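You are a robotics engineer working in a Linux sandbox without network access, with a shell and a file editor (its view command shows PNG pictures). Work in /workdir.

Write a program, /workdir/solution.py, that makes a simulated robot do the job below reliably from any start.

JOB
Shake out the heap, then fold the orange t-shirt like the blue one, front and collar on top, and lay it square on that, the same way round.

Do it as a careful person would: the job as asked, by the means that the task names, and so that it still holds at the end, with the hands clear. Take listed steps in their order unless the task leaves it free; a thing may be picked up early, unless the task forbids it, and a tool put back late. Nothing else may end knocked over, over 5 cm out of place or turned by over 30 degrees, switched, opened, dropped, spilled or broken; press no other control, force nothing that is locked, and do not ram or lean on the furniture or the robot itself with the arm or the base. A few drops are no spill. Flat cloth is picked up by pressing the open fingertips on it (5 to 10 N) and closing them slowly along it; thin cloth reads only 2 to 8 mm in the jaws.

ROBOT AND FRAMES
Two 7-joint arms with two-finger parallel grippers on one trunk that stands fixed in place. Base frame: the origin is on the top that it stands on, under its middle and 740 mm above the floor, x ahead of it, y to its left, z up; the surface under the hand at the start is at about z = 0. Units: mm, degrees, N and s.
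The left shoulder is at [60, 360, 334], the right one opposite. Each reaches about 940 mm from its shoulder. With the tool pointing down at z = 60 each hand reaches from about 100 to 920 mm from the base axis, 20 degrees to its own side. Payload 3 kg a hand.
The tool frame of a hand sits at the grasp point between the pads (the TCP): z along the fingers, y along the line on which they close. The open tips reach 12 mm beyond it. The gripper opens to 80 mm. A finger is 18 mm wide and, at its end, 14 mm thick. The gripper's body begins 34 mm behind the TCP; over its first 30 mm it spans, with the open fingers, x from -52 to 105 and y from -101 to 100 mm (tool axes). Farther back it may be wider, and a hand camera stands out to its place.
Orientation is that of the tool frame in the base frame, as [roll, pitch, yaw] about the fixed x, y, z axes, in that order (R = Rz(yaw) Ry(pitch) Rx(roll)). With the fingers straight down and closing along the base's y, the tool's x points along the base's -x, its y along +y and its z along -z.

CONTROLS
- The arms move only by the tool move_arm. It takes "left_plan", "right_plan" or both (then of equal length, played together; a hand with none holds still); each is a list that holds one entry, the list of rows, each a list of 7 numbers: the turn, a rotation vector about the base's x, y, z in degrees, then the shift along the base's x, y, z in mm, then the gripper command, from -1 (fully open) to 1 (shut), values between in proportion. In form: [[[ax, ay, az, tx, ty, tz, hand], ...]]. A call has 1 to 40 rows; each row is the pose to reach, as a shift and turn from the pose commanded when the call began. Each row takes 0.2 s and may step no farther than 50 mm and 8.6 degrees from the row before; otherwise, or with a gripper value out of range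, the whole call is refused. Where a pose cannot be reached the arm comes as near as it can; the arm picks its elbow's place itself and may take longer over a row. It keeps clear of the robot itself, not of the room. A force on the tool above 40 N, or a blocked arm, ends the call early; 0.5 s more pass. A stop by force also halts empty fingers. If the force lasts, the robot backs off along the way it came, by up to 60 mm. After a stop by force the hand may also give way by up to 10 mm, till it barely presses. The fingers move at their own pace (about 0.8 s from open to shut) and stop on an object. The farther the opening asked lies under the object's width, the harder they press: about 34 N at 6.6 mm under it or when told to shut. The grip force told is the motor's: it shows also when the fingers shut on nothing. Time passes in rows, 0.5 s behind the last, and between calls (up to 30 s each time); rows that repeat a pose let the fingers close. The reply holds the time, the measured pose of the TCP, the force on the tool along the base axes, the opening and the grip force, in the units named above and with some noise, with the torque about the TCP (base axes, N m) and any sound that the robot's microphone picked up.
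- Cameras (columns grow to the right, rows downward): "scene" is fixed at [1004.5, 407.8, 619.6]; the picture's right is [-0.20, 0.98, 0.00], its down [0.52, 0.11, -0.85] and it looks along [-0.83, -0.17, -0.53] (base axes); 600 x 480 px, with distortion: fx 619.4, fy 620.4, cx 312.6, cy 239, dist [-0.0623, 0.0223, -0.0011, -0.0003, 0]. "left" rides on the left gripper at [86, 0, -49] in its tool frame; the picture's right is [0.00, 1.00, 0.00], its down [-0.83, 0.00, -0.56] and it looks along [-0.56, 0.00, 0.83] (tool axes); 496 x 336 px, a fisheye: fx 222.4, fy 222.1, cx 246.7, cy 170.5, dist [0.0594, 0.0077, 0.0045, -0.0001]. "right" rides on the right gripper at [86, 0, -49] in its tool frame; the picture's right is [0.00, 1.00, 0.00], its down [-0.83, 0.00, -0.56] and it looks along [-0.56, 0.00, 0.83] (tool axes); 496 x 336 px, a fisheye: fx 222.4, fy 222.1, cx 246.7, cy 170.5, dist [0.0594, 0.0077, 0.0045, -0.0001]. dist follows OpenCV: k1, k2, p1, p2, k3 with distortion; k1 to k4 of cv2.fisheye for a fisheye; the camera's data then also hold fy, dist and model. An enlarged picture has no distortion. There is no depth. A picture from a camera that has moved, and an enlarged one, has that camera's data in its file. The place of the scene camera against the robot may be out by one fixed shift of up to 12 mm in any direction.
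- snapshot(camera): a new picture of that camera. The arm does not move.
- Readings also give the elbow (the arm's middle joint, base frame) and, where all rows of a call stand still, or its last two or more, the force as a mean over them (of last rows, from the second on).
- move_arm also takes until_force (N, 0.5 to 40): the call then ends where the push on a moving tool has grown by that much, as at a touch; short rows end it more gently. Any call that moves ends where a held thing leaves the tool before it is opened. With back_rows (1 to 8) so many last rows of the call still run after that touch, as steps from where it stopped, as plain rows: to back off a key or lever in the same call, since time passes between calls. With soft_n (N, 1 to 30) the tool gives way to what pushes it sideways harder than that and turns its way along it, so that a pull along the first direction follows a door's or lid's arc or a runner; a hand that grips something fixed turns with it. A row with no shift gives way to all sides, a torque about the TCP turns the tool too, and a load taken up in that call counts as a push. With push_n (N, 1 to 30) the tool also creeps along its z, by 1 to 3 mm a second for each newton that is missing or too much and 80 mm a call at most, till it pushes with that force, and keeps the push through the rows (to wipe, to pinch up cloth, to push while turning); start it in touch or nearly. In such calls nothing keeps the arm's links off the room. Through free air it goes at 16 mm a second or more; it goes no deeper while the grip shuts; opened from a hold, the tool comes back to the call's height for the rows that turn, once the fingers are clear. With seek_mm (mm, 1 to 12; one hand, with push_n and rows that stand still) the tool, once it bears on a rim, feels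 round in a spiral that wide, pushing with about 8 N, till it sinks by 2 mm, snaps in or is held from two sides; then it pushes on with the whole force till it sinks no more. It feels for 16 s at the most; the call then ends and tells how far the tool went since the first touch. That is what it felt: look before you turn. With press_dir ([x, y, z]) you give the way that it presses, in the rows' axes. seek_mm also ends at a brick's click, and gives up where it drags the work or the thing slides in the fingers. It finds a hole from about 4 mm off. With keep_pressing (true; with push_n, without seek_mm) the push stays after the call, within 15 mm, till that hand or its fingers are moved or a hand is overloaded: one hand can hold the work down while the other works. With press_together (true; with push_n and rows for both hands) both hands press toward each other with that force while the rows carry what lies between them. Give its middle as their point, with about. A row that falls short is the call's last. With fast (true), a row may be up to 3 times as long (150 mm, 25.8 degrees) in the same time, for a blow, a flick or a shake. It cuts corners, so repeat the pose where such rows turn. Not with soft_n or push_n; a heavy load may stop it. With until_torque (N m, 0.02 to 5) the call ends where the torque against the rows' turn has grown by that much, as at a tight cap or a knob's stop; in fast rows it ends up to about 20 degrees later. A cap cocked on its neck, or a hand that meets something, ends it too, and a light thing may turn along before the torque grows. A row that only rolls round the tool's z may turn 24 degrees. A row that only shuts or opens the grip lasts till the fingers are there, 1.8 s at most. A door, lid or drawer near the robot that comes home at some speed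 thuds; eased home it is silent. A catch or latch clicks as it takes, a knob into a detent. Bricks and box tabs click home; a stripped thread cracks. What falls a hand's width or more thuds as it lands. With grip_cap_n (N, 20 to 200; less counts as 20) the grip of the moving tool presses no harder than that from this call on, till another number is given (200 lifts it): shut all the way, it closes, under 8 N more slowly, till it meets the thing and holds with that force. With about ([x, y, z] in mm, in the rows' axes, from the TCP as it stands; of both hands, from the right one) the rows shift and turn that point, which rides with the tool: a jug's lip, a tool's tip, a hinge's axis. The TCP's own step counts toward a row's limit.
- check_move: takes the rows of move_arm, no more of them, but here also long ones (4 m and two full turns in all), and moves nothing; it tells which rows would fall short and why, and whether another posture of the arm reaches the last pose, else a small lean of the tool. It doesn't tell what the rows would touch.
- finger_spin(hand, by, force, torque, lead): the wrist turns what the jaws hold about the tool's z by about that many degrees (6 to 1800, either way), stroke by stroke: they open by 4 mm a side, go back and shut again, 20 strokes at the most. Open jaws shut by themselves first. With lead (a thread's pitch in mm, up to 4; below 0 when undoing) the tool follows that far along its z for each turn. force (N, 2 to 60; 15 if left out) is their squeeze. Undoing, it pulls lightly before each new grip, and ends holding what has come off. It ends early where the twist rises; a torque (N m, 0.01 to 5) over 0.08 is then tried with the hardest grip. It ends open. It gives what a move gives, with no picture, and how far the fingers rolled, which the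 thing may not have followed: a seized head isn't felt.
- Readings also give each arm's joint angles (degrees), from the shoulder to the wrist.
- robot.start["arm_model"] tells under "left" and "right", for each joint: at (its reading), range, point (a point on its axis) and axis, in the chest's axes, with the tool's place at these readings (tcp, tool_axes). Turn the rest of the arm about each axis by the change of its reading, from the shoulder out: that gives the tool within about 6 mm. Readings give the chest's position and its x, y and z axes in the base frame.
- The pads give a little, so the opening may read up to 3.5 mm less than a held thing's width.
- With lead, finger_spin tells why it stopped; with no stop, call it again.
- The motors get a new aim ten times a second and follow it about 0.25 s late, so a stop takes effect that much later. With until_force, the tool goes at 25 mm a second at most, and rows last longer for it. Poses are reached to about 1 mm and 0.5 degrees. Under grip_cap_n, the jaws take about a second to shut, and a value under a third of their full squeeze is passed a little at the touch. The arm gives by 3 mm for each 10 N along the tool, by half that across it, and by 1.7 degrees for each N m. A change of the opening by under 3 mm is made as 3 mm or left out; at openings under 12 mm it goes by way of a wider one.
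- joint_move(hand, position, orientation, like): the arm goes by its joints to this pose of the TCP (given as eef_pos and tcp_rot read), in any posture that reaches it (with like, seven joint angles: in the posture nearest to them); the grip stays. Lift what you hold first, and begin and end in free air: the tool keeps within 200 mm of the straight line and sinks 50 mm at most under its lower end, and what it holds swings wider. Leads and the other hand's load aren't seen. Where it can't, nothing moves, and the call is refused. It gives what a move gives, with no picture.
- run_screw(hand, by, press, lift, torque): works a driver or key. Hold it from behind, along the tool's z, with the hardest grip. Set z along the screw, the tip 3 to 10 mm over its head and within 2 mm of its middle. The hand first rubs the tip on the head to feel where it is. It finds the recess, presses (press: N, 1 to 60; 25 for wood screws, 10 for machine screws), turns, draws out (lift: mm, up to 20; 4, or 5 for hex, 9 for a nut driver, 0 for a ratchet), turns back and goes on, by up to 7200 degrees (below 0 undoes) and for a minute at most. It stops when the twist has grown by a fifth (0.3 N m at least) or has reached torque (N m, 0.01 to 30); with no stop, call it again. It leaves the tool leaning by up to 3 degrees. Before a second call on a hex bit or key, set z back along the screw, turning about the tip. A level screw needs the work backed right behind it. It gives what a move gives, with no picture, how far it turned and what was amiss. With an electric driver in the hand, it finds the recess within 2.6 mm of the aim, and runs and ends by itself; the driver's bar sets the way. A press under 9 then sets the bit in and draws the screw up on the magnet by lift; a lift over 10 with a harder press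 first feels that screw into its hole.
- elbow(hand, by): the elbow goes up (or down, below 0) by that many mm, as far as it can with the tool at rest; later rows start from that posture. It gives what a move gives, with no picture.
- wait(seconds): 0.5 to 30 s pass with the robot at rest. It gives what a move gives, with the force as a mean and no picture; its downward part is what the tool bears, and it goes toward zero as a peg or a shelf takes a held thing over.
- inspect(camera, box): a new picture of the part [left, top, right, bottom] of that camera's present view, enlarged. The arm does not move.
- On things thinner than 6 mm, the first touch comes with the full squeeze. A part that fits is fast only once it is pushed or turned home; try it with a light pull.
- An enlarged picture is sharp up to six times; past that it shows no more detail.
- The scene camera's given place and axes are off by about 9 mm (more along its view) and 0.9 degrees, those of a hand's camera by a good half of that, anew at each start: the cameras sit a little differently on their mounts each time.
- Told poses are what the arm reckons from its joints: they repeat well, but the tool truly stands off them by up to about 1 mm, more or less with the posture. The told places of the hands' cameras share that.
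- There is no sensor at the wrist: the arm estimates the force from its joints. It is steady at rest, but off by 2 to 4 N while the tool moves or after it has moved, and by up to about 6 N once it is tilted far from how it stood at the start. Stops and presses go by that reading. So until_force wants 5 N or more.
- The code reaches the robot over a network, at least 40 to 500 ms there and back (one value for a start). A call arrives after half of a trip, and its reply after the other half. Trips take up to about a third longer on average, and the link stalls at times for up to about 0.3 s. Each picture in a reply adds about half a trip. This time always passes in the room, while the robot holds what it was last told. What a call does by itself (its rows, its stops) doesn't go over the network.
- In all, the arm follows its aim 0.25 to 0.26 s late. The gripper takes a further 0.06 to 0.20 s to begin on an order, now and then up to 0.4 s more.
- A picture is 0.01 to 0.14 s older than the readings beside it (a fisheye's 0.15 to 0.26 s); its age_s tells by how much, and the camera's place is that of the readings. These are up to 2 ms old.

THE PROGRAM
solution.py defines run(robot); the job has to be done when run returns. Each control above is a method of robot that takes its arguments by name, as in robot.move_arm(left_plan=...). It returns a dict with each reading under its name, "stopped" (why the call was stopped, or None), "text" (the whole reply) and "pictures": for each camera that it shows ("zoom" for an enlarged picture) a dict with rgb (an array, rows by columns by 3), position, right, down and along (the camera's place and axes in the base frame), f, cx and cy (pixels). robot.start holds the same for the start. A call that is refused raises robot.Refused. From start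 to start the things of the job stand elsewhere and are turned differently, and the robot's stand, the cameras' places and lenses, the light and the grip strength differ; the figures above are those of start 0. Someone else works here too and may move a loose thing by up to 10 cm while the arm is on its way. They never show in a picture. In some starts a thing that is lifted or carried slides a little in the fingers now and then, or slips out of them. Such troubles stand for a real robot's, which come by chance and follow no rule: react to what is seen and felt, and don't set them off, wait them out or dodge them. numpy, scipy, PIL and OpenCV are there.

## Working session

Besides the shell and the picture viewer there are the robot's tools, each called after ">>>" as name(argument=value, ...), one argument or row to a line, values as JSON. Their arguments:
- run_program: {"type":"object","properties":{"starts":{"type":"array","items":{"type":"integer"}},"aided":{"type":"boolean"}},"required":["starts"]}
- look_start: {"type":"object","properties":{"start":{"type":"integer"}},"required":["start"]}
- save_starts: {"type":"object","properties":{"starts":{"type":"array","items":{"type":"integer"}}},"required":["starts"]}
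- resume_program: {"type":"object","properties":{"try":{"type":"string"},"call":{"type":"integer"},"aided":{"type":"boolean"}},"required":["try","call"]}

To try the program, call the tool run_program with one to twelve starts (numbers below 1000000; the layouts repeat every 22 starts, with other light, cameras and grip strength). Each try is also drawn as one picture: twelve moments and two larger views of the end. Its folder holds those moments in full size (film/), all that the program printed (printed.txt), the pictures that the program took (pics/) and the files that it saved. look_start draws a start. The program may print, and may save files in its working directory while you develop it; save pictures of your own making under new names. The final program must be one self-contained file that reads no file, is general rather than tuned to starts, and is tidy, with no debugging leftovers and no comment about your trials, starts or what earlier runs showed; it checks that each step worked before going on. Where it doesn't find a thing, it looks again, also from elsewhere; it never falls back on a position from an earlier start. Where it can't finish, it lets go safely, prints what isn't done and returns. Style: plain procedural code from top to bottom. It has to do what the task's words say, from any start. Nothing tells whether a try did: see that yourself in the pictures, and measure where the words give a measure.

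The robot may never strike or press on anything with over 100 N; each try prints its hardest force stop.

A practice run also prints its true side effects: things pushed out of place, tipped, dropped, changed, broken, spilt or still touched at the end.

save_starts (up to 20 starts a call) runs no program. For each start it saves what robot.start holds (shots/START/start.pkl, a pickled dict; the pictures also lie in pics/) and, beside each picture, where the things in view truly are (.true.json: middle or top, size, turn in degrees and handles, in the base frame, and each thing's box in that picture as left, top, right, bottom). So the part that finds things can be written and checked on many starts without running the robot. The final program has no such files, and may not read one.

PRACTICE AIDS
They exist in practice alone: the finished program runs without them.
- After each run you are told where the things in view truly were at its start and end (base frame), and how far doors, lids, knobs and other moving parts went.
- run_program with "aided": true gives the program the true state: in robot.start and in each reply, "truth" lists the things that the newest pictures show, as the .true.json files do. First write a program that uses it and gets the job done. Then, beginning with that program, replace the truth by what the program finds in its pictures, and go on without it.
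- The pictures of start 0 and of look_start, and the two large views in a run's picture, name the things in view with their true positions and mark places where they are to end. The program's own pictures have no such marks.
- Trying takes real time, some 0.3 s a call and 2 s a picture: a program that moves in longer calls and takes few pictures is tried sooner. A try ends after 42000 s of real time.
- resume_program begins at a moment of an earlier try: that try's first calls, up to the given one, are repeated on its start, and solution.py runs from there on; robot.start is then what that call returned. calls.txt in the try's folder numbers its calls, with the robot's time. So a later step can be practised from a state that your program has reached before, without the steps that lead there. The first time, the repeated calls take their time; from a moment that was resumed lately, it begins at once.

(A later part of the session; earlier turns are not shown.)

```bash
cd /workdir && cat dev/parts/6_*.py; cat dev/hooks.py; cat dev/cheat.py; cat dev/xh.py; cat dev/x36.py
```

```text
# ---------------------------------------------------------------- folding

def edge_along(shirt, frame, start, direction):
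    """How far the cloth reaches from a point of the frame in this direction."""
    steps = np.arange(0, 260.0)
    on_cloth = value_at(shirt["mask"], place(frame, start + direction * steps))
    return steps[on_cloth.argmin()]


def widths(shirt, frame):
    """How far the cloth reaches to the left and to the right, at three places from the shoulders down."""
    return np.array([[edge_along(shirt, frame, t, 1j * side) for t in (-45, -100, -155)] for side in (1, -1)])


def top_of(shirt, lay):
    """The frame of a shirt that was laid by its hem, and whether it lies ready to be folded."""
    model = pattern(TOP + [-165 + 170j, -175 + 145j, -260 + 145j])
    model = part_of(model, (model[0].real > -58) | (model[0].real < -180))
    _, frame = best_fit(shirt, model, lay[1] * heading(np.arange(-8, 9, 2)))
    shoulders = matched(shirt["edge"], model, frame)[model[0].real > -58].mean()
    return frame, shoulders > 0.6 and widths(shirt, frame)[:, 1:].min() > 125 and not face_up(shirt, place(frame, -145))


def fold_hem(frame):
    """Lays the held hem back over the shirt, up to its shoulders."""
    start = local(frame, flat(now["left"] + now["right"]) / 2).real
    along, z = np.array([max(start, -178), -120, -78, -48]), np.array([135, 115, 74, 22])
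    go(holding(HANDS, place(frame, along), z, pair_angle(1j * frame[1]), HEM_SPAN))
    check_hold(HANDS)
    let_go(HANDS, frame[1], 30, 8)
    scene.update(lay=("face down", frame), folds=0, shirt=place(frame, -95))


def fold_sleeve(shirt, frame, side):
    """Pinches the sleeve's edge and turns it over onto the back; one that is folded too wide is drawn further in."""
    inward, reach = -1j * side * frame[1], widths(shirt, frame)[int(side < 0)]
    folded = reach[1] < 125
    along = -55 - 45 * reach.argmax() if folded else -100
    edge = min(edge_along(shirt, frame, along, 1j * side), 200)
    start = place(frame, along + 1j * side * (edge - 32))
    goal = place(frame, along + 1j * side * max(2 * FOLD_LINE - edge + (-12 if folded else 5), -8))
    sweep = np.linspace(0, np.pi, 7)[1:]
    p = start + (goal - start) * (1 - np.cos(sweep)) / 2
    z = np.interp(sweep, [0, np.pi], [18, 34]) + min(0.55 * abs(goal - start), 60) * np.sin(sweep)
    choices = []
    for h in HANDS:
        for angle in pair_angle(inward * np.array([1j, -1j])):
            grips, way = holding([h], start, 0, angle), holding([h], p, z, angle)
            spare = min(pinch_room(grips, 28, inward), room(way).min(), 30)
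            choices.append((spare - abs(angle - 90) / 50 - awkward(h, start) / 10 - abs(start - SHOULDER[h]) / 100, spare, grips, way))
    _, spare, grips, way = max(choices, key=lambda c: c[0])
    if spare < -5:
        raise RuntimeError("a sleeve is out of reach")
    pinch(grips, 28, inward)
    go(way)
    check_hold(grips)
    let_go(grips, inward, 30, 8, 15)


def laying_way(frame, base, span):
    """The hands' way that lays the hanging packet in this frame, fold first and front up."""
    along, z = np.array([-92, -92, -60, -5, 50]), np.array([215, 152, 138, 105, 42])
    origin, direction = np.asarray(frame[0])[..., None], np.asarray(frame[1])[..., None]
    return holding(HANDS, origin + direction * along, z + base, pair_angle(direction / 1j), span + 6, 15)


def free_spot(span):
    """A frame on the bare table where the folded shirt can be laid and be fetched by one hand."""
    spot, direction, _ = spots(np.arange(200, 601, 20), np.arange(-400, 401, 20), 180 + np.arange(-45, 46, 15))
    carrier = min(HANDS, key=lambda h: abs(scene["pile"][0] - SHOULDER[h]))
    frame = (spot, direction)
    cost = crowding(frame, [130 + 110j, -130 + 110j]) + 2 * awkward(carrier, place(frame, -60))
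    cost += sum(pair_cost((spot, -direction), t + 72j) for t in (140, -110)) + abs(direction - scene["pile"][1]) * 20
    k = cheapest(cost, lambda k: room(laying_way((spot[k], direction[k]), 0, span)).min(-1))
    return spot[k], direction[k]


def turn_over(shirt, frame):
    """Lifts the packet by its shoulders and lays it front up on the pile, or beside it if both hands cannot get there."""
    aside = 1j * np.array([1, -1]) * np.maximum(widths(shirt, frame)[:, 0] - 17, 64)
    left, right = (place(frame, s - 100 + edge_along(shirt, frame, s - 60, 1)) for s in aside)
    span = abs(left - right)
    spot = None if room(laying_way(scene["pile"], scene["pile_top"], span)).min() > 2 else free_spot(span)
    base = 0 if spot else scene["pile_top"]
    pinch(holding(HANDS, (left + right) / 2, 0, pair_angle(left - right), span), 36, 1j * unit(left - right))
    scene["lay"] = None, None
    lift({h: way[0] for h, way in laying_way(spot or scene["pile"], base, span).items()}, 45)
    follow_pile([corrected(p) for p in snap(HANDS)])
    target = spot or scene["pile"]
    scene["shirt"] = target[0]
    go(laying_way(target, base, span))
    check_hold(HANDS)
    let_go(HANDS, target[1], 24, 53)
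    scene["lay"] = "folded", None


def fold(shirt, frame):
    """Does the next fold of the shirt that lies face down in this frame. False if it no longer lends itself to that."""
    reach = widths(shirt, frame)
    too_wide = np.array([1, -1])[reach.max(1) > FOLD_LINE + 14 + 5 * scene["folds"]]
    scene["folds"] += 1
    if reach.min() < 60 or scene["folds"] > 4:
        return False
    for side in too_wide:
        fold_sleeve(shirt, frame, side)
    if too_wide.size == 0:
        turn_over(shirt, frame)
    return True


def folded_frame(shirt):
    """The frame of the shirt if it lies neatly folded, front up, else None."""
    if not face_up(shirt, shirt["middle"]) or not 0.7 < area(shirt["mask"]) / 32000 < 1.4:
        return None
    points = shirt["edge"][0]
    turn = heading(cv2.minAreaRect(np.c_[points.real, points.imag].astype("f4"))[2]) * 1j ** np.arange(4)
    direction = turn[np.argmax(((shirt["middle"] - shirt["print"].mean()) / turn).real)]
    q = points / direction
    low, high = (np.percentile(q.real, k) + 1j * np.percentile(q.imag, k) for k in (2, 98))
    frame, size = ((low + high) / 2 * direction, direction), high - low
    filled = area(shirt["mask"]) / (size.real * size.imag)
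    print_at = local(frame, shirt["print"].mean())
    neat = abs(size.real - 194) < 25 and abs(size.imag - 174) < 25 and filled > 0.85 and abs(print_at.imag) < 22
    return frame if neat else None


def off_target(frame):
    """How far the folded shirt's corners are from where they belong."""
    corners = np.array([95 + 84j, 95 - 84j, -95 + 84j, -95 - 84j])
    miss = local(scene["pile"], place(frame, corners)) - corners
    return max(abs(miss.real).max(), abs(miss.imag).max())


def carry(shirt, frame):
    """Takes the folded shirt by the middle of its fold and lays it on the pile, collar end first."""
    start = place(frame, 46 - edge_along(shirt, frame, 0, -1))
    goal, direction = scene["pile"]
    p = np.r_[start + frame[1] * np.array([16, 76, 76]), goal + direction * np.array([95, 85, 10, -52])]
    z = np.r_[height(start) + np.array([90, 200, 240]), scene["pile_top"] + np.array([225, 160, 95, 27])]
    choices = []
    for h in HANDS:
        for first in pair_angle(frame[1] * np.array([1j, -1j])):
            for full_turn in (-360, 0, 360):
                turn = np.angle(direction / frame[1], deg=True) + full_turn
                grips = holding([h], start, 0, first)
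                way = holding([h], p, z, first + turn * np.array([0, 0, 0, 1, 1, 1, 1]))
                spare = min(pinch_room(grips, 44, frame[1]), room(way).min(), 30)
                choices.append((spare - abs(turn) / 50, grips, way))
    spare, grips, way = max(choices, key=lambda c: c[0])
    if spare < -8:
        raise RuntimeError("the pile is out of reach")
    pinch(grips, 44, frame[1], 4)
    go(way)
    check_hold(grips)
    scene["shirt"] = goal
    let_go(grips, -direction, 44)


# ---------------------------------------------------------------- the job

def advance():
    """Looks at the shirt and does the next step. True once it lies folded on the pile."""
    if shut_hands():
        return spread(shut_hands()[0], shut_hands()[0])
    shirt = look() if scene["shirt"] is not None else None
    if shirt is None:
        scene["shirt"] = survey(now["dice"].uniform(-12, 12) if "camera_error" in scene else 0)
        return False
    how, frame = scene["lay"]
    if how == "by two tips" and scene["hitches"] < 2:
        return spread_further(shirt, frame)
    if how == "face down" and fold(shirt, frame):
        return False
    if how == "folded" and (frame := folded_frame(shirt)):
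        return off_target(frame) < 20 or carry(shirt, frame)
    return spread_by_tip(shirt, abs(shirt["edge"][0] - shirt["middle"]))


def run(robot):
    scene.clear()
    scene.update(shirt=None, lay=(None, None), hitches=0)
    now.clear()
    now.update(robot=robot, reply=robot.start, dice=np.random.default_rng(0))
    take_bearings(HANDS)
    for _ in range(ROUNDS):
        try:
            if advance():
                print("The orange t-shirt lies folded on the blue one.")
                return
            scene["hitches"] = 0
        except (RuntimeError, robot.Refused) as hitch:
            print("step broken off:", hitch)
            scene["hitches"] += 1
            recover(scene["hitches"] < 2)
    recover(False)
    print("Not done: the orange t-shirt does not lie neatly folded on the blue one.")


# ======== dev hooks
import os, time, pickle, traceback
_T0 = time.time(); _N = [0]
_MOCK = os.environ.get("MOCKDIR")
LIMIT = float(os.environ.get("LIMIT", 380))
def say(*a):
    with open("log.txt", "a") as f: f.write(" ".join(map(str, a)) + "\n")
print = say
def _c(p): return f"({p.real:.0f},{p.imag:.0f})"
def _f(fr): return _c(fr[0]) + f"@{np.angle(fr[1], deg=True):.0f}"
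def _t(): return f"t={now['reply']['time']:.0f} c={_V.get('calls')}"
def _wrap(name, after=None, before=None):
    f = globals()[name]
    def g(*a, **k):
        if before: before(*a, **k)
        r = f(*a, **k)
        if after: after(r, *a, **k)
        return r
    globals()[name] = g
_V = {"tag": "start"}
def _tag(t): return lambda *a, **k: _V.update(tag=t)
def _save():
    if "im" in _V: cv2.imwrite(_V["name"], _V["im"][::-1, ::-1, ::-1])
def _px(p): q = (np.asarray(p) - _V["o"]) / 1.5; return np.stack([q.imag, q.real], -1).round().astype("i4")
def _dots(P, c):
    for q in _px(P): cv2.circle(_V["im"], tuple(map(int, q)), 0, c)
def _truth(key):
    return [t for t in _V.get("truth") or [] if key in t["name"]]
def _after_follow(r, pics):
    _V["pic"] = pics[0]
    if len(pics) > 1: say("   hang", _true_in((np.mean([flat(now[h]) for h in HANDS]), 1j * unit(flat(now["left"]) - flat(now["right"])))))
    if len(pics) > 1 or abs(_V.get("pile", 0) - scene["pile"][0]) > 4: say("   pile", _f(scene["pile"]), [(t["centre"], t.get("yaw")) for t in _truth("blue") + _truth("yellow")]); _V["pile"] = scene["pile"][0]
_wrap("follow_pile", _after_follow)
def _after_look(sh, p, z=0):
    _N[0] += 1
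    c = sh["middle"] if sh else p
    _V["o"] = c - 300 - 300j; g = _V["o"] + 1.5 * (np.arange(400)[:, None] + 1j * np.arange(400))
    _V["im"] = np.clip(np.exp(np.nan_to_num(from_above(_V["pic"], height(g) + 4, g))) * 1.4, 0, 255).astype("u1")
    _V["name"] = f"v_{_N[0]:02d}.png"
    pickle.dump({"pic": _V["pic"], "scene": dict(scene), "truth": _V.get("truth"), "last": _V.get("last"), "now": {h: now[h] for h in HANDS}}, open(f"s_{_N[0]:02d}.pkl", "wb"))
    if sh: _dots(sh["edge"][0], (0, 255, 0))
    _dots(even_outline(place(scene["pile"], mirrored(FOLDED)))[0][::2], (255, 255, 255))
    if "last" in _V: _dots(place(_V["last"], np.r_[np.arange(-60, 61, 6) * 1j, -np.arange(0, 90, 6)]), (120, 120, 255))
    for t in _truth("orange"):
        if "own_corners" in t:
            for k, q in enumerate(_px(flat(np.array(t["own_corners"] + [t["neck"]])))): cv2.putText(_V["im"], "o", (int(q[0]) - 4, int(q[1]) + 3), 0, 0.45, [(255, 0, 255), (255, 0, 255), (0, 0, 0), (0, 0, 0), (255, 255, 255)][k], 1)
    _save()
    say(f"L{_N[0]} {_t()} real={time.time()-_T0:.0f} step={_V['tag']}", sh and f"mid {_c(sh['middle'])} area {area(sh['mask'])/1000:.0f} print {len(sh['print'])*CELL**2:.0f} whole {sh['whole']} held {shut_hands()}")
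_wrap("glance", _after_look)
def _after_fit(r, sh, model, dirs):
    if r[0] > 0.62: _dots(place(r[1], model[0]), (80, 200, 255)); _save()
    say(f"   fit {len(model[0])} {r[0]:.2f} {_f(r[1])}")
_wrap("best_fit", _after_fit)
_wrap("top_of", lambda r, sh, lay: say("   top", _f((local(lay, r[0][0]), r[0][1] / lay[1])), r[1], widths(sh, r[0]).astype(int).tolist()))
def _before_pinch(grips, opening, inward=0, least=0):
    if "im" in _V:
        for h, g in grips.items():
            d = 1j * heading(g[3]) * opening / 2; m = flat(g) - inward * opening / 2
            cv2.line(_V["im"], *[tuple(map(int, q)) for q in _px([m - d, m + d])], (255, 255, 0) if h == "left" else (0, 255, 255), 2)
        _save()
    _V["tries"] = []
def _hands(hs): return " ".join(f"{h[0]}{now[h][:6].round().astype(int).tolist()} op {now['reply'][h+'_opening']}" for h in hs)
_wrap("pinch", lambda r, grips, *a, **k: say("   pinch", _t(), _hands(grips), *_V["tries"]), _before_pinch)
def _after_go(r, ways, speed=45, may_stop=False, **k):
    R = now["reply"]
    if may_stop:
        h = list(ways)[0]; _V["tries"].append(f"[z{R[h+'_eef_pos'][2]} F{R[h+'_wrist_force'][2]:.0f}{' STOP' if R['stopped'] else ''}" if k else f"{R[h+'_opening']}{' STOP' if R['stopped'] else ''}]")
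    for h in ways:
        if not _MOCK:
            e = np.linalg.norm(arm_balls(h, now[h])[0][len(HAND_BALLS)] - R[h + "_elbow"])
            if e > 130 and abs(e - _V.get("e", 0)) > 30: _V["e"] = e; say("   elbow off", h, round(e), now[h].round().tolist(), R[h + "_joint angles"])
            q5 = R[h + "_joint angles"][4]
            if abs(q5) > 50 and abs(q5 - _V.get("q5" + h, 0)) > 25: _V["q5" + h] = q5; say("   wrist off", h, now[h].round().tolist(), R[h + "_joint angles"])
_wrap("go", _after_go)
def _after_lay(r, hands, frame, laid, cost, drop, spans):
    _V["last"] = r; _V["tag"] = {TIP_DROP: "line", TIPS_DROP: "tips", HEM_DROP: "hem"}[drop]
    say("   laid", _V["tag"], _f(r), _t(), _hands(hands))
_wrap("shake_and_lay", _after_lay)
_wrap("fold_hem", None, _tag("half")); _wrap("fold_sleeve", None, _tag("sleeve")); _wrap("turn_over", None, _tag("folded")); _wrap("carry", None, _tag("carried"))
def _shot(tag):
    if _MOCK or not _V.get("film"): return
    p = np.mean([now[h][:3] for h in shut_hands()], 0) - [0, 0, 120] if shut_hands() else in_space(scene["shirt"], 40)
    c = _V["scenecam"]; x, y, d = (p - c["position"]) @ camera_axes(c); r = min(c["f"] * (200 if shut_hands() else 160) / abs(d), 299)
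    u, v = np.clip(c["cx"] + c["f"] * x / d, r, 600 - r), np.clip(c["cy"] + c["f"] * y / d, min(r, 240), 480 - min(r, 240))
    try: z = now["robot"].inspect(camera="scene", box=[max(0, int(u - r)), max(0, int(v - r)), min(600, int(u + r)), min(480, int(v + r))])["pictures"]["zoom"]["rgb"]
    except now["robot"].Refused: return
    _V["k"] = _V.get("k", 0) + 1; cv2.imwrite(f"x_{_V['k']:02d}{tag}.png", z[..., ::-1])
_wrap("lift", lambda *a: _V["tag"] == "folded" and _shot("hang"))
_wrap("let_go", lambda *a: _V["tag"] in ("folded", "carried") and _shot("done"), lambda *a: _V["tag"] in ("folded", "carried") and _shot("laid"))
_wrap("let_go", None, lambda hs, *a, **k: say("   release", _t(), _hands(hs)))
_wrap("recover", None, lambda k: say("   recover", _t(), _hands(HANDS), _V.get("tries", "")) or _V.update(tag=_V["tag"].rstrip("X") + "X"))
_wrap("survey", lambda r, *a: say("survey", _t(), r, "pile" in scene and (_f(scene["pile"]), round(scene["pile_top"]), scene["table"][1].round().tolist(), scene["camera_error"].round(1).tolist())))
def _true_in(fr):
    return [np.round(np.c_[local(fr, flat(P)).real, local(fr, flat(P)).imag, P[:, 2]]).astype(int).tolist() for P in [np.array(t["own_corners"] + [t["neck"], t["centre"]]) for t in _truth("orange") if "own_corners" in t]]
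def _shape_in(fr):
    return [(np.round(np.c_[local(fr, flat(P)).real, local(fr, flat(P)).imag, P[:, 2]]).astype(int).tolist(), t["top_z"], t["lies_open"]) for t in _truth("orange") for P in [np.array(t["corners"])]]
_wrap("fold", None, lambda sh, fr: say("   widths", widths(sh, fr).astype(int).tolist(), _true_in(fr), _shape_in(fr)))
def _after_folded(r, sh):
    q = local(r or scene["pile"], sh["edge"][0])
    say("   folded", r and (_f((local(scene["pile"], r[0]), r[1] / scene["pile"][1])), round(off_target(r))), "size", round(np.ptp(q.real)), round(np.ptp(q.imag)))
    say("   true", _true_in(r if r and abs(r[0] - scene["pile"][0]) > 100 else scene["pile"]), [(t["centre"], t.get("yaw")) for t in _truth("blue")], _f(scene["pile"]))
    say("   shape", _shape_in(r if r and abs(r[0] - scene["pile"][0]) > 100 else scene["pile"]))
    if not _MOCK:
        z = now["robot"].inspect(camera=_V["pic"]["hand"], box=[178, 60, 318, 200])["pictures"]["zoom"]["rgb"]
        cv2.imwrite(f"z_{_N[0]:02d}.png", z[..., ::-1])
_wrap("folded_frame", _after_folded)
def _before_adv():
    if now["reply"]["time"] - now["robot"].start["time"] > LIMIT + 90 * (scene["lay"][0] in ("by the hem", "face down", "folded")): raise SystemExit
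_wrap("advance", None, _before_adv)
_run = run
class _Spy:
    def __init__(s, r): s.r = r; s.start = r.start; s.Refused = r.Refused; _V["calls"] = 0
    def __getattr__(s, name):
        def f(**k):
            try: out = getattr(s.r, name)(**k)
            except s.Refused as e: say("   REFUSED", name, str(e)[:160], k.get("position", "")); raise
            _V["calls"] += 1
            if "short" in out.get("text", ""): say("   TEXT", out["text"][max(0, out["text"].index("short") - 60):][:260].replace("\n", " "))
            if name == "snapshot": _V["truth"] = out.get("truth")
            return out
        return f
def run(robot):
    if "scene" in robot.start.get("pictures", {}): _V["scenecam"] = robot.start["pictures"]["scene"]; _V["film"] = True
    try: _run(_Spy(robot))
    except SystemExit: say("time limit")
    except Exception: say(traceback.format_exc()[-900:])
    say("end", _t(), f"real={time.time()-_T0:.0f}")
# practice only: find sleeves by the truth, stop after the first fold
def _sleeves(): 
    t = [t for t in _truth("orange") if "own_corners" in t]
    return flat(np.array(t[0]["own_corners"][2:])) if t else None
_by_tip = spread_by_tip
def spread_by_tip(shirt, merit):
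    S = _sleeves()
    if _V.get("folds", 0) >= FOLDS_WANTED: raise SystemExit
    if S is not None and scene["hitches"] == 0:
        P = shirt["edge"][0]
        c = [(abs(P - s).min() + awkward(h, s) / 3 + over(25 - off_pile(s)), h, P[abs(P - s).argmin()]) for h, s in zip(HANDS, S)]
        d, h, tip = min(c, key=lambda c: c[0])
        if d < 45: return spread(take([h, OTHER[h]], *just_inside(shirt, tip)), h, 0)
    return _by_tip(shirt, merit)
_sleeve = sleeve
def sleeve(shirt, frame, side):
    hand, where = _sleeve(shirt, frame, side); S = _sleeves()
    return (hand if S is None else HANDS[abs(S - where[0]).argmin()]), where
_wrap("turn_over", lambda *a: _V.update(folds=_V.get("folds", 0) + 1))
FOLDS_WANTED = 1
def _variant(r, *a):
    v = VARIANTS[min(VARIANTS, key=lambda p: abs(p - scene["pile"][0]))]
    globals().update(v); say("   variant", v)
_wrap("survey", _variant)
PILES = {0: 537-4j, 1: 181-566j, 2: 311-499j, 3: 394+12j, 4: 629+104j, 5: 514-11j, 6: 513-7j, 7: 431-3j, 8: 547+167j, 9: 419+40j, 10: 584+299j, 11: 605+92j, 12: 415+55j, 13: 573+39j, 14: 488-26j, 15: 465+72j, 16: 607+86j, 17: 363-539j, 18: 594+64j, 19: 527-7j}
# experiment helpers on top of the real program
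def truth_now():
    now["robot"].snapshot(camera="scene")
def pairframe(): return (np.mean([flat(now[h]) for h in HANDS]), 1j * unit(flat(now["left"]) - flat(now["right"])))
def note(tag, frame=None, shot=False):
    if _MOCK: return
    now["robot"].wait(seconds=0.8); truth_now()
    if not _truth("orange"): now["robot"].snapshot(camera="left")
    say(f"{tag:10s}", _true_in(frame or pairframe()), _shape_in(frame or pairframe()), [now["reply"][h + "_opening"] for h in HANDS])
    if shot: _shot(tag)
def twisted(poses, twist):
    return {h: p + SIDE[h] * twist * np.eye(7)[3] for h, p in poses.items()}
# experiment: design H with the frame from the truth
def held_pics(tag, frame):
    pics = [corrected(p) for p in snap(HANDS)]
    if not _MOCK:
        truth_now()
        if not _truth("orange"): now["robot"].snapshot(camera="left")
    say(f"   {tag}", _t(), _true_in(frame), _shape_in(frame), _hands(HANDS))
    pickle.dump({"pics": pics, "scene": dict(scene), "frame": frame, "truth": _V.get("truth"), "now": {h: now[h] for h in HANDS}}, open(f"m_{tag}.pkl", "wb"))
_go = go
def go(ways, speed=45, *a, **k):
    if speed == 135 and _V.get("calm"): return
    return _go(ways, speed, *a, **k)
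def lay_by_hem(grips, inward):
    pinch(grips, 30, inward)
    frame, laid, cost = toward_trunk(190)
    cost += crowding(frame, [25, 32 + 76j, -30 + 195j, -90 + 230j, -170 + 195j, -195 + 145j]) + pair_cost(frame, -50 + 72j)
    cost += sum(np.minimum(*(awkward(h, place(frame, -102 + s)) for h in HANDS)) for s in (160j, -160j)) + 3 * over(160 - laid)
    _V["hems"] = _V.get("hems", 0) + 1
    for k in range(2):
        _V["calm"] = k
        try: lay = shake_and_lay(HANDS, frame, laid, cost, HEM_DROP, (HEM_SPAN, HEM_SPAN))
        finally: _V["calm"] = 0
        held_pics(f"lay{_V['hems']}{k}", lay)
        if k == 0:
            go(holding(HANDS, place(lay, -125), HEM_DROP - 125, pair_angle(1j * lay[1]), HEM_SPAN)); held_pics(f"peel{_V['hems']}", lay)
    T = [t for t in _truth("orange") if "neck" in t]
    if T:
        neck = flat(np.array(T[0]["neck"])); d = unit(neck - place(lay, -334)); lay = (neck + 5 * d, d)
        if local(lay, flat(np.array(T[0]["own_corners"][2]))).imag < 0: say("   FACE UP")
    fold_hem(lay)
_lift = lift
def lift(goals, speed):
    _lift(goals, speed)
    if _V["tag"] == "folded": held_pics("hang", scene["pile"])
_let_go = let_go
def let_go(hands, *a):
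    if _V["tag"] == "folded": note("   laid", scene["pile"])
    _let_go(hands, *a)
VARIANTS = {0: {}}
LIMIT = 330
```

```bash
cd /workdir && ls runs | tail -15; cat brief.sh; for s in 154 157 159 161 163 165 168; do echo "== $s"; grep -E "lay1|peel1|hang|laid  |   laid  |shape|folded|true|widths" runs/036_start$s/log.txt | cut -c1-420; done
```

```text
035_start146
035_start151
035_start340
036_start154
036_start157
036_start158
036_start159
036_start161
036_start162
036_start163
036_start165
036_start166
036_start168
036_start169
036_start170
#!/bin/bash
cd /workdir; date
for d in runs/$1_*; do s=${d##*start}; echo "== $s (L$((s%22))): $(grep -o 'step=[a-zX]*' $d/log.txt | cut -c6- | tr '\n' ' ') $(grep ^end $d/log.txt)"; grep -E 'broken|Error|Not done|lies folded|letting|  folded|widths' $d/log.txt | cut -c1-150 | uniq -c | sed 's/^ *1 //' | head -${2:-8}; done
== 154
   lay10 t=143 c=66 [[[-181, -150, 138], [-195, 142, 142], [-15, 151, 21], [-57, -204, 2], [31, 11, 6], [-123, 3, 37]]] [([[-35, 181, 9], [-208, 150, 117], [-191, -146, 144], [-57, -204, 2]], 158.0, 0.57)] l[217, 172, 156, -98, 19, -6] op 3.7 r[183, -82, 156, 82, 4, 1] op 3.7
   peel1 t=146 c=71 [[[-116, -150, 203], [-126, 140, 206], [-15, 151, 21], [-56, -205, 2], [31, 11, 5], [-95, 2, 65]]] [([[-35, 181, 8], [-135, 148, 189], [-133, -170, 7], [-56, -205, 2]], 223.0, 0.42)] l[281, 163, 221, -98, 2, 0] op 3.7 r[248, -90, 221, 82, 0, 0] op 3.7
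   lay11 t=152 c=77 [[[-181, -149, 138], [-194, 141, 142], [-49, 188, 1], [-48, -145, 1], [34, 8, 2], [-104, 1, 40]]] [([[-49, 189, 9], [-205, 148, 126], [-192, -147, 145], [-9, -167, 8]], 158.0, 0.61)] l[217, 172, 156, -98, 19, -6] op 3.7 r[183, -82, 156, 82, 4, 1] op 3.7
   widths [[149, 181, 157], [174, 195, 150]] [[[-25, -140, 12], [-31, 128, 2], [-79, 181, 1], [-89, -152, 1], [-2, -1, 2], [-94, -4, 8]]] [([[-26, 136, 2], [-163, 150, 9], [-178, -145, 17], [-48, -174, 5]], 31.0, 0.48)]
   widths [[112, 113, 95], [78, 84, 77]] [[[-21, -22, 32], [-33, 46, 44], [-105, 60, 25], [-100, -13, 33], [6, -3, 2], [-95, 9, 15]]] [([[-4, 93, 22], [-181, 85, 8], [-185, -72, 11], [-4, -71, 19]], 47.0, 0.29)]
   widths [[89, 85, 90], [86, 87, 85]] [[[-21, -26, 32], [-39, 32, 43], [-110, 2, 26], [-101, -22, 33], [5, -3, 2], [-96, 1, 15]]] [([[3, 74, 24], [-184, 80, 10], [-186, -77, 7], [-4, -73, 15]], 48.0, 0.27)]
L8 t=246 c=122 real=1673 step=foldedX mid (327,35) area 35 print 0 whole True held []
   widths [[96, 96, 87], [81, 92, 95]] [[[-30, -22, 32], [-53, 44, 35], [-120, 2, 31], [-110, -25, 33], [0, 6, 2], [-106, -1, 14]]] [([[-27, 87, 5], [-202, 67, 10], [-187, -91, 8], [1, -60, 16]], 44.0, 0.28)]
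L9 t=272 c=135 real=1768 step=foldedX mid (320,34) area 35 print 0 whole True held []
   widths [[89, 98, 82], [81, 94, 105]] [[[-35, -18, 32], [-66, 47, 37], [-128, 2, 29], [-115, -29, 33], [-7, 12, 2], [-114, -4, 14]]] [([[-7, 62, 2], [-215, 57, 10], [-186, -100, 7], [-1, -55, 16]], 43.0, 0.29)]
== 157
   lay10 t=143 c=66 [[[-147, -148, 178], [-151, 153, 177], [-28, 179, 15], [-27, -153, 15], [22, 1, 4], [-108, 3, 56]]] [([[-34, 188, 11], [-164, 150, 167], [-160, -141, 181], [-40, -171, 10]], 196.0, 0.46)] l[110, 128, 196, -90, 24, -11] op 2.4 r[110, -128, 196, 90, 24, 11] op 3.9
   peel1 t=147 c=71 [[[-121, -148, 203], [-125, 152, 201], [-27, 180, 15], [-26, -153, 15], [22, 1, 4], [-97, 3, 67]]] [([[-34, 188, 11], [-137, 150, 202], [-128, -147, 211], [-40, -171, 10]], 220.0, 0.41)] l[135, 128, 221, -90, 20, -8] op 2.4 r[135, -128, 221, 90, 20, 8] op 3.9
   lay11 t=154 c=77 [[[-147, -148, 178], [-151, 153, 177], [-19, 183, 15], [-19, -149, 19], [25, 7, 5], [-105, 2, 55]]] [([[-25, 193, 13], [-164, 150, 167], [-160, -141, 181], [-27, -181, 7]], 196.0, 0.49)] l[110, 128, 196, -90, 24, -11] op 2.4 r[110, -128, 196, 90, 24, 11] op 3.9
   widths [[191, 167, 153], [158, 177, 151]] [[[-24, -138, 2], [-32, 136, 10], [-43, 177, 15], [-53, -154, 18], [0, -3, 9], [-99, -1, 8]]] [([[-46, 186, 13], [-175, 146, 8], [-174, -148, 16], [-60, -187, 7]], 32.0, 0.48)]
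   widths [[103, 89, 80], [88, 84, 81]] [[[-68, -34, 44], [-64, 34, 37], [-63, 39, 41], [-55, -14, 32], [0, -3, 9], [-100, 1, 16]]] [([[-10, 79, 23], [-193, 64, 10], [-190, -67, 11], [-15, -67, 27]], 57.0, 0.27)]
   hang t=240 c=114 [[[-72, 66, 251], [-45, -42, 178], [-38, -57, 190], [-26, 79, 169], [-125, 8, 242], [-81, -1, 179]]] [([[-113, 82, 232], [-135, -42, 238], [-45, -87, 190], [-26, 79, 169]], 267.0, 0.14)] l[367, 133, 256, -30, -13, 7] op 3.6 r[508, 52, 256, 150, 13, -7] op 3.6
   hang [[[20, 66, 251], [47, -42, 178], [54, -57, 190], [66, 79, 169], [-33, 8, 242], [12, -2, 179]]]
   laid    [[[71, 64, 79], [-9, -41, 51], [17, -89, 34], [14, 80, 53], [21, 10, 82], [3, -6, 61]]] [([[-56, 48, 47], [-83, -72, 65], [46, -114, 50], [74, 64, 73]], 95.0, 0.2)] [3.6, 3.6]
L7 t=260 c=127 real=1666 step=folded mid (377,15) area 31 print 3719 whole True held []
   folded None size 196 226
   true [[[97, 49, 45], [-9, -40, 52], [17, -89, 34], [11, 81, 50], [58, 12, 79], [6, -6, 60]]] [([394.0, 12.0, 30.0], 151.0)] (397,14)@-121
   shape [([[-52, 51, 54], [-85, -72, 59], [44, -117, 49], [76, 89, 59]], 93.0, 0.24)]
== 159
   lay10 t=116 c=59 [[[-182, -148, 145], [-194, 131, 131], [-34, 173, 16], [-42, -172, 1], [4, 18, 2], [-126, 10, 43]]] [([[-47, 199, 2], [-201, 149, 135], [-203, -138, 140], [-42, -186, 9]], 159.0, 0.55)] l[170, 113, 156, -90, 15, -6] op 3.5 r[170, -143, 156, 90, 23, 8] op 3.2
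   peel1 t=118 c=64 [[[-115, -147, 210], [-123, 129, 195], [-32, 174, 16], [-42, -172, 1], [5, 18, 2], [-97, 10, 72]]] [([[-46, 200, 1], [-132, 148, 197], [-111, -175, 23], [-40, -186, 9]], 226.0, 0.4)] l[235, 113, 221, -90, 0, 0] op 3.5 r[235, -143, 221, 90, 8, 2] op 3.2
   lay11 t=124 c=70 [[[-183, -148, 145], [-194, 132, 130], [-48, 165, 19], [-50, -189, 1], [41, 22, 2], [-119, 9, 42]]] [([[-59, 183, 2], [-201, 149, 135], [-193, -147, 147], [-49, -191, 8]], 160.0, 0.58)] l[170, 113, 156, -90, 15, -6] op 3.5 r[170, -143, 156, 90, 23, 8] op 3.2
   widths [[155, 163, 159], [137, 206, 190]] [[[-25, -140, 2], [-34, 126, 3], [-70, 154, 12], [-108, -205, 1], [-3, -3, 2], [-104, 3, 9]]] [([[-27, 145, 18], [-152, 155, 9], [-182, -170, 6], [-107, -208, 8]], 33.0, 0.48)]
   widths [[102, 108, 86], [82, 86, 83]] [[[-34, -31, 56], [-71, 56, 41], [-76, 16, 27], [-105, -2, 22], [-3, -3, 2], [-102, 8, 15]]] [([[-10, 85, 12], [-178, 72, 17], [-194, -70, 10], [-18, -67, 18]], 56.0, 0.28)]
   widths [[95, 88, 84], [84, 88, 85]] [[[-24, -32, 47], [-71, 41, 42], [-67, 1, 22], [-105, -10, 21], [-3, -2, 2], [-102, 3, 15]]] [([[-17, 86, 22], [-179, 69, 19], [-194, -70, 7], [-18, -67, 16]], 56.0, 0.27)]
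   hang t=216 c=116 [[[-100, 46, 275], [-63, -57, 240], [-51, -15, 231], [-39, 17, 189], [-130, 4, 251], [-80, -2, 186]]] [([[-123, -67, 241], [-49, -68, 161], [-52, 71, 159], [-110, 71, 234]], 277.0, 0.13)] l[537, 107, 257, -52, -9, 12] op 4.2 r[630, -12, 257, 128, 9, -12] op 5.1
   hang [[[-8, 46, 275], [29, -57, 240], [40, -14, 230], [52, 17, 189], [-37, 3, 251], [11, -1, 186]]]
   laid    [[[48, 50, 106], [70, -56, 65], [57, -14, 52], [32, 29, 44], [21, 2, 88], [8, -2, 62]]] [([[-63, -58, 71], [80, -62, 80], [55, 87, 65], [-52, 69, 54]], 109.0, 0.19)] [4.2, 5.1]
L8 t=232 c=129 real=1540 step=folded mid (501,-14) area 29 print 4462 whole True held []
   folded None size 194 194
   true [[[106, 35, 43], [82, -47, 50], [57, -14, 52], [32, 29, 44], [85, -7, 81], [13, -4, 60]]] [([514.0, -11.0, 30.0], 128.0)] (518,-8)@-142
   shape [([[-67, -60, 62], [75, -92, 62], [107, 56, 46], [-51, 71, 64]], 104.0, 0.23)]
== 161
   lay10 t=154 c=66 [[[-168, -142, 142], [-180, 153, 149], [-11, 173, 12], [-18, -146, 17], [21, 8, 9], [-112, 7, 44]]] [([[-21, 194, 10], [-193, 153, 140], [-195, -133, 145], [-32, -165, 13]], 166.0, 0.54)] l[110, 128, 166, -90, 26, -11] op 3.8 r[110, -128, 166, 90, 26, 11] op 1.9
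   peel1 t=158 c=71 [[[-112, -140, 195], [-122, 151, 201], [-9, 174, 12], [-14, -148, 16], [21, 8, 10], [-90, 7, 68]]] [([[-18, 195, 10], [-135, 151, 202], [-138, -131, 198], [-28, -166, 14]], 220.0, 0.41)] l[165, 128, 221, -90, 17, -6] op 3.8 r[165, -128, 221, 90, 17, 6] op 1.9
   lay11 t=167 c=77 [[[-169, -141, 143], [-179, 153, 148], [-11, 174, 10], [-51, -151, 1], [-9, 6, 1], [-109, 6, 44]]] [([[-22, 190, 1], [-192, 153, 139], [-195, -133, 145], [-36, -163, 11]], 166.0, 0.55)] l[110, 128, 166, -90, 26, -11] op 3.8 r[110, -128, 166, 90, 26, 11] op 1.9
   widths [[162, 158, 139], [177, 159, 143]] [[[-31, -138, 19], [-37, 141, 10], [6, 170, 9], [-43, -159, 1], [1, 1, 2], [-67, 3, 8]]] [([[-5, 186, 1], [-149, 155, 10], [-153, -142, 14], [-27, -175, 9]], 36.0, 0.5)]
   widths [[169, 123, 79], [100, 91, 77]] [[[-57, -35, 67], [-69, 61, 33], [9, 175, 8], [-106, -79, 18], [3, 2, 1], [-70, 15, 14]]] [([[-3, 191, 2], [-165, 64, 7], [-158, -72, 11], [22, -71, 22]], 68.0, 0.37)]
   widths [[69, 68, 66], [117, 106, 80]] [[[-59, -61, 58], [-64, 31, 28], [-2, 32, 40], [-106, -92, 1], [5, 2, 1], [-69, -12, 17]]] [([[47, 57, 2], [-163, 59, 20], [-159, -74, 7], [5, -102, 9]], 61.0, 0.28)]
   widths [[87, 85, 76], [62, 89, 70]] [[[-42, 6, 44], [-70, 47, 28], [-4, 53, 31], [-86, -72, 7], [32, 12, 2], [-73, 7, 16]]] [([[41, 84, 6], [-170, 66, 15], [-156, -67, 7], [23, -53, 17]], 50.0, 0.27)]
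   hang t=307 c=134 [[[-45, 21, 145], [-64, -47, 151], [-72, -104, 185], [-92, 91, 232], [-116, -68, 222], [-88, -14, 166]]] [([[-170, -37, 199], [-92, -121, 238], [-23, -41, 155], [-90, 110, 242]], 266.0, 0.18)] l[437, 126, 256, -47, -10, 11] op 3.4 r[557, -3, 256, 133, 10, -11] op 2.7
   hang [[[47, 21, 145], [28, -47, 151], [20, -104, 185], [0, 91, 232], [-24, -68, 222], [4, -14, 166]]]
   laid    [[[-31, 27, 42], [-21, -45, 71], [15, -88, 40], [50, 91, 59], [21, -71, 77], [-9, -11, 69]]] [([[-60, -67, 43], [51, -121, 65], [66, 96, 60], [-70, 72, 45]], 122.0, 0.2)] [3.4, 2.7]
L9 t=331 c=147 real=1992 step=folded mid (423,4) area 28 print 4119 whole True held []
   folded None size 172 240
   true [[[-31, 27, 42], [-19, -45, 71], [15, -88, 41], [50, 87, 59], [29, -70, 76], [-5, -11, 65]]] [([431.0, -2.0, 30.0], 134.0)] (435,1)@-137
   shape [([[-70, 72, 45], [-61, -67, 43], [67, -114, 54], [68, 97, 55]], 105.0, 0.23)]
== 163
   lay10 t=144 c=66 [[[-157, -153, 182], [-151, 142, 167], [-11, 161, 14], [-36, -146, 22], [26, 1, 2], [-108, 1, 52]]] [([[-23, 181, 12], [-173, 145, 164], [-169, -145, 167], [-48, -174, 4]], 189.0, 0.48)] l[110, 143, 186, -90, 29, -13] op 2.5 r[110, -113, 186, 90, 20, 9] op 4.2
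   peel1 t=147 c=71 [[[-122, -152, 216], [-114, 141, 202], [-11, 161, 14], [-35, -146, 22], [26, 2, 2], [-93, 0, 67]]] [([[-22, 181, 12], [-136, 144, 196], [-132, -144, 200], [-48, -174, 4]], 223.0, 0.4)] l[145, 143, 221, -90, 22, -9] op 2.5 r[145, -113, 221, 90, 15, 6] op 4.2
   lay11 t=155 c=77 [[[-157, -152, 181], [-151, 141, 167], [-7, 175, 12], [-39, -157, 21], [44, 1, 5], [-99, 1, 52]]] [([[-13, 184, 13], [-173, 144, 163], [-169, -144, 167], [-47, -170, 24]], 189.0, 0.52)] l[110, 143, 186, -90, 29, -13] op 2.5 r[110, -113, 186, 90, 20, 9] op 4.2
   widths [[158, 166, 149], [145, 177, 152]] [[[-31, -146, 2], [-25, 131, 4], [-48, 177, 12], [-77, -166, 13], [-6, 1, 4], [-101, 0, 9]]] [([[-60, 192, 5], [-172, 143, 27], [-172, -147, 17], [-31, -146, 2]], 36.0, 0.47)]
   widths [[101, 94, 89], [88, 85, 87]] [[[-35, -10, 34], [-21, 65, 33], [-53, 8, 30], [-80, 16, 44], [-6, 1, 4], [-100, 5, 15]]] [([[-12, 93, 15], [-188, 76, 13], [-190, -78, 16], [-17, -68, 28]], 52.0, 0.27)]
L7 t=232 c=112 real=1377 step=foldedX mid (219,19) area 33 print 0 whole True held []
   widths [[98, 96, 89], [88, 85, 87]] [[[-35, -10, 34], [-21, 65, 33], [-53, 8, 30], [-80, 16, 44], [-6, 1, 4], [-100, 5, 15]]] [([[-12, 93, 15], [-188, 76, 13], [-190, -78, 16], [-17, -68, 28]], 52.0, 0.27)]
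L8 t=254 c=124 real=1407 step=foldedX mid (219,19) area 33 print 0 whole True held []
   widths [[98, 95, 89], [90, 85, 87]] [[[-35, -10, 34], [-21, 65, 33], [-53, 8, 30], [-80, 16, 44], [-6, 1, 4], [-100, 5, 15]]] [([[-12, 93, 15], [-188, 76, 13], [-190, -78, 16], [-17, -68, 28]], 52.0, 0.27)]
L9 t=276 c=136 real=1437 step=foldedX mid (219,19) area 33 print 0 whole True held []
   widths [[98, 95, 86], [88, 85, 85]] [[[-35, -10, 34], [-21, 65, 33], [-53, 8, 30], [-80, 16, 44], [-6, 1, 4], [-100, 5, 15]]] [([[-12, 93, 15], [-188, 76, 13], [-190, -78, 16], [-17, -68, 28]], 52.0, 0.27)]
== 165
   lay10 t=141 c=66 [[[-188, -155, 142], [-183, 144, 135], [-31, 203, 5], [-35, -189, 2], [34, 0, 8], [-118, 0, 38]]] [([[-37, 212, 6], [-197, 147, 133], [-188, -155, 142], [-42, -201, 8]], 155.0, 0.6)] l[260, 128, 156, -90, 4, -1] op 3.6 r[260, -128, 156, 90, 4, 1] op 4.1
   peel1 t=146 c=71 [[[-123, -154, 207], [-117, 143, 200], [-30, 203, 5], [-35, -190, 2], [34, 0, 8], [-92, 0, 67]]] [([[-36, 213, 6], [-107, 179, 18], [-121, -177, 9], [-41, -202, 8]], 220.0, 0.44)] l[325, 128, 221, -90, 0, 0] op 3.6 r[325, -128, 221, 90, 0, 0] op 4.1
   lay11 t=154 c=77 [[[-188, -154, 142], [-184, 144, 134], [-14, 155, 21], [-39, -203, 2], [5, -1, 2], [-118, -5, 39]]] [([[-33, 178, 6], [-198, 147, 132], [-188, -154, 142], [-44, -212, 2]], 154.0, 0.56)] l[260, 128, 156, -90, 4, -1] op 3.6 r[260, -128, 156, 90, 4, 1] op 4.1
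   widths [[175, 150, 142], [211, 184, 144]] [[[-17, -144, 16], [-25, 135, 11], [-8, 154, 16], [-37, -202, 2], [7, 1, 2], [-78, -3, 9]]] [([[-30, 179, 3], [-149, 145, 6], [-92, -196, 11], [-43, -211, 3]], 30.0, 0.48)]
   widths [[145, 115, 87], [83, 76, 66]] [[[-15, -8, 38], [-61, 110, 35], [-54, 144, 16], [-77, -47, 41], [8, 3, 2], [-80, 14, 16]]] [([[-44, 139, 15], [-172, 64, 3], [-169, -55, 20], [11, -74, 19]], 61.0, 0.3)]
   widths [[85, 92, 82], [93, 84, 69]] [[[-18, -18, 44], [-54, 5, 21], [-53, -17, 36], [-77, -72, 36], [8, 2, 2], [-80, 1, 16]]] [([[16, 59, 13], [-173, 64, 4], [-170, -57, 17], [8, -84, 15]], 58.0, 0.27)]
   hang t=253 c=123 [[[-77, 3, 207], [-88, 3, 160], [-74, 17, 178], [-78, 87, 162], [-119, -1, 229], [-86, 1, 164]]] [([[-140, 46, 230], [-110, -72, 231], [-47, -72, 170], [-67, 95, 155]], 265.0, 0.12)] l[600, 214, 256, -39, -12, 9] op 3.6 r[717, 119, 256, 141, -3, -20] op 3.6
   hang [[[15, 3, 207], [4, 3, 159], [18, 17, 178], [14, 87, 162], [-27, -1, 229], [6, 1, 164]]]
   laid    [[[9, 9, 46], [-41, 1, 49], [7, 6, 42], [18, 78, 52], [29, -3, 72], [-9, -2, 63]]] [([[-84, 59, 54], [-57, -85, 67], [49, -81, 75], [53, 87, 57]], 104.0, 0.2)] [3.6, 3.6]
L8 t=273 c=136 real=1834 step=folded mid (604,100) area 28 print 4288 whole True held []
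   folded ('(1,-7)@8', 22) size 190 180
   true [[[10, 10, 46], [-41, 1, 48], [7, 6, 42], [18, 79, 52], [61, -6, 50], [-8, -2, 62]]] [([605.0, 92.0, 30.0], 141.0)] (608,97)@-129
   shape [([[-85, 59, 52], [-81, -65, 49], [80, -76, 66], [80, 80, 61]], 104.0, 0.24)]
   folded None size 215 215
   true [[[56, 18, 42], [-10, -1, 42], [60, -75, 43], [83, 41, 42], [116, -18, 41], [6, -1, 57]]] [([605.0, 92.0, 30.0], 141.0)] (608,97)@-129
   shape [([[-59, 75, 44], [-82, -54, 49], [72, -111, 22], [105, 80, 46]], 87.0, 0.29)]
== 168
   lay10 t=164 c=67 [[[-185, -147, 139], [-189, 146, 134], [-11, 155, 30], [-29, -154, 4], [36, 10, 8], [-111, 7, 42]]] [([[-16, 161, 20], [-204, 147, 142], [-203, -143, 137], [-15, -156, 8]], 155.0, 0.57)] l[140, 128, 156, -90, 22, -9] op 2.6 r[140, -128, 156, 90, 22, 9] op 2.6
   peel1 t=169 c=72 [[[-116, -145, 205], [-119, 144, 198], [-8, 157, 27], [-29, -155, 4], [36, 10, 8], [-85, 7, 70]]] [([[-8, 157, 27], [-135, 148, 214], [-135, -141, 208], [-14, -157, 8]], 221.0, 0.41)] l[205, 128, 221, -90, 9, -3] op 2.6 r[205, -128, 221, 90, 9, 3] op 2.6
   lay11 t=177 c=78 [[[-187, -147, 137], [-188, 146, 133], [-25, 164, 6], [-43, -159, 1], [43, 1, 6], [-102, 4, 43]]] [([[-29, 174, 5], [-203, 147, 139], [-204, -143, 135], [-41, -173, 6]], 155.0, 0.58)] l[140, 128, 156, -90, 22, -9] op 2.6 r[140, -128, 156, 90, 22, 9] op 2.6
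   widths [[156, 171, 161], [138, 170, 142]] [[[-29, -127, 2], [-25, 138, 2], [-72, 167, 2], [-89, -159, 1], [-2, 2, 5], [-97, 7, 10]]] [([[-17, 140, 6], [-169, 149, 14], [-170, -136, 13], [-84, -172, 6]], 31.0, 0.44)]
   widths [[128, 171, 94], [88, 85, 77]] [[[-54, -51, 67], [-109, 61, 15], [-73, 169, 2], [-92, -7, 46], [1, 1, 6], [-97, 15, 15]]] [([[2, 78, 5], [-156, 142, 4], [-187, -64, 10], [-18, -80, 25]], 67.0, 0.33)]
   widths [[93, 96, 76], [105, 107, 87]] [[[-50, -77, 57], [-110, 59, 12], [-99, 41, 41], [-92, -39, 42], [0, 4, 5], [-97, -2, 18]]] [([[5, 74, 8], [-183, 58, 9], [-181, -75, 11], [-20, -90, 16]], 65.0, 0.28)]
   hang t=289 c=124 [[[-80, 77, 258], [-42, -38, 67], [-49, -108, 127], [-35, 62, 187], [-109, -26, 238], [-82, 4, 157]]] [([[-118, 97, 170], [-82, -120, 94], [-43, -110, 118], [-34, 105, 140]], 270.0, 0.18)] l[491, 104, 256, -46, -10, 11] op 3.3 r[611, -20, 256, 134, 10, -11] op 3.6
   hang [[[12, 77, 258], [50, -38, 67], [43, -108, 127], [57, 62, 187], [-17, -26, 239], [9, 5, 157]]]
   laid    [[[61, 76, 85], [-25, -25, 56], [-22, -102, 4], [19, 73, 42], [25, -25, 79], [-15, 4, 55]]] [([[-69, -135, 6], [45, -107, 33], [55, 101, 39], [-87, 77, 49]], 99.0, 0.3)] [3.3, 3.6]
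L8 t=311 c=137 real=1959 step=folded mid (498,-9) area 44 print 4306 whole True held []
   folded None size 221 285
   true [[[97, 76, 48], [-25, -25, 54], [-25, -100, 3], [17, 75, 44], [48, -23, 51], [-14, 4, 50]]] [([488.0, -26.0, 30.0], 135.0)] (494,-23)@-136
   shape [([[-71, -135, 3], [42, -123, 14], [97, 76, 48], [-76, 85, 49]], 91.0, 0.35)]
```

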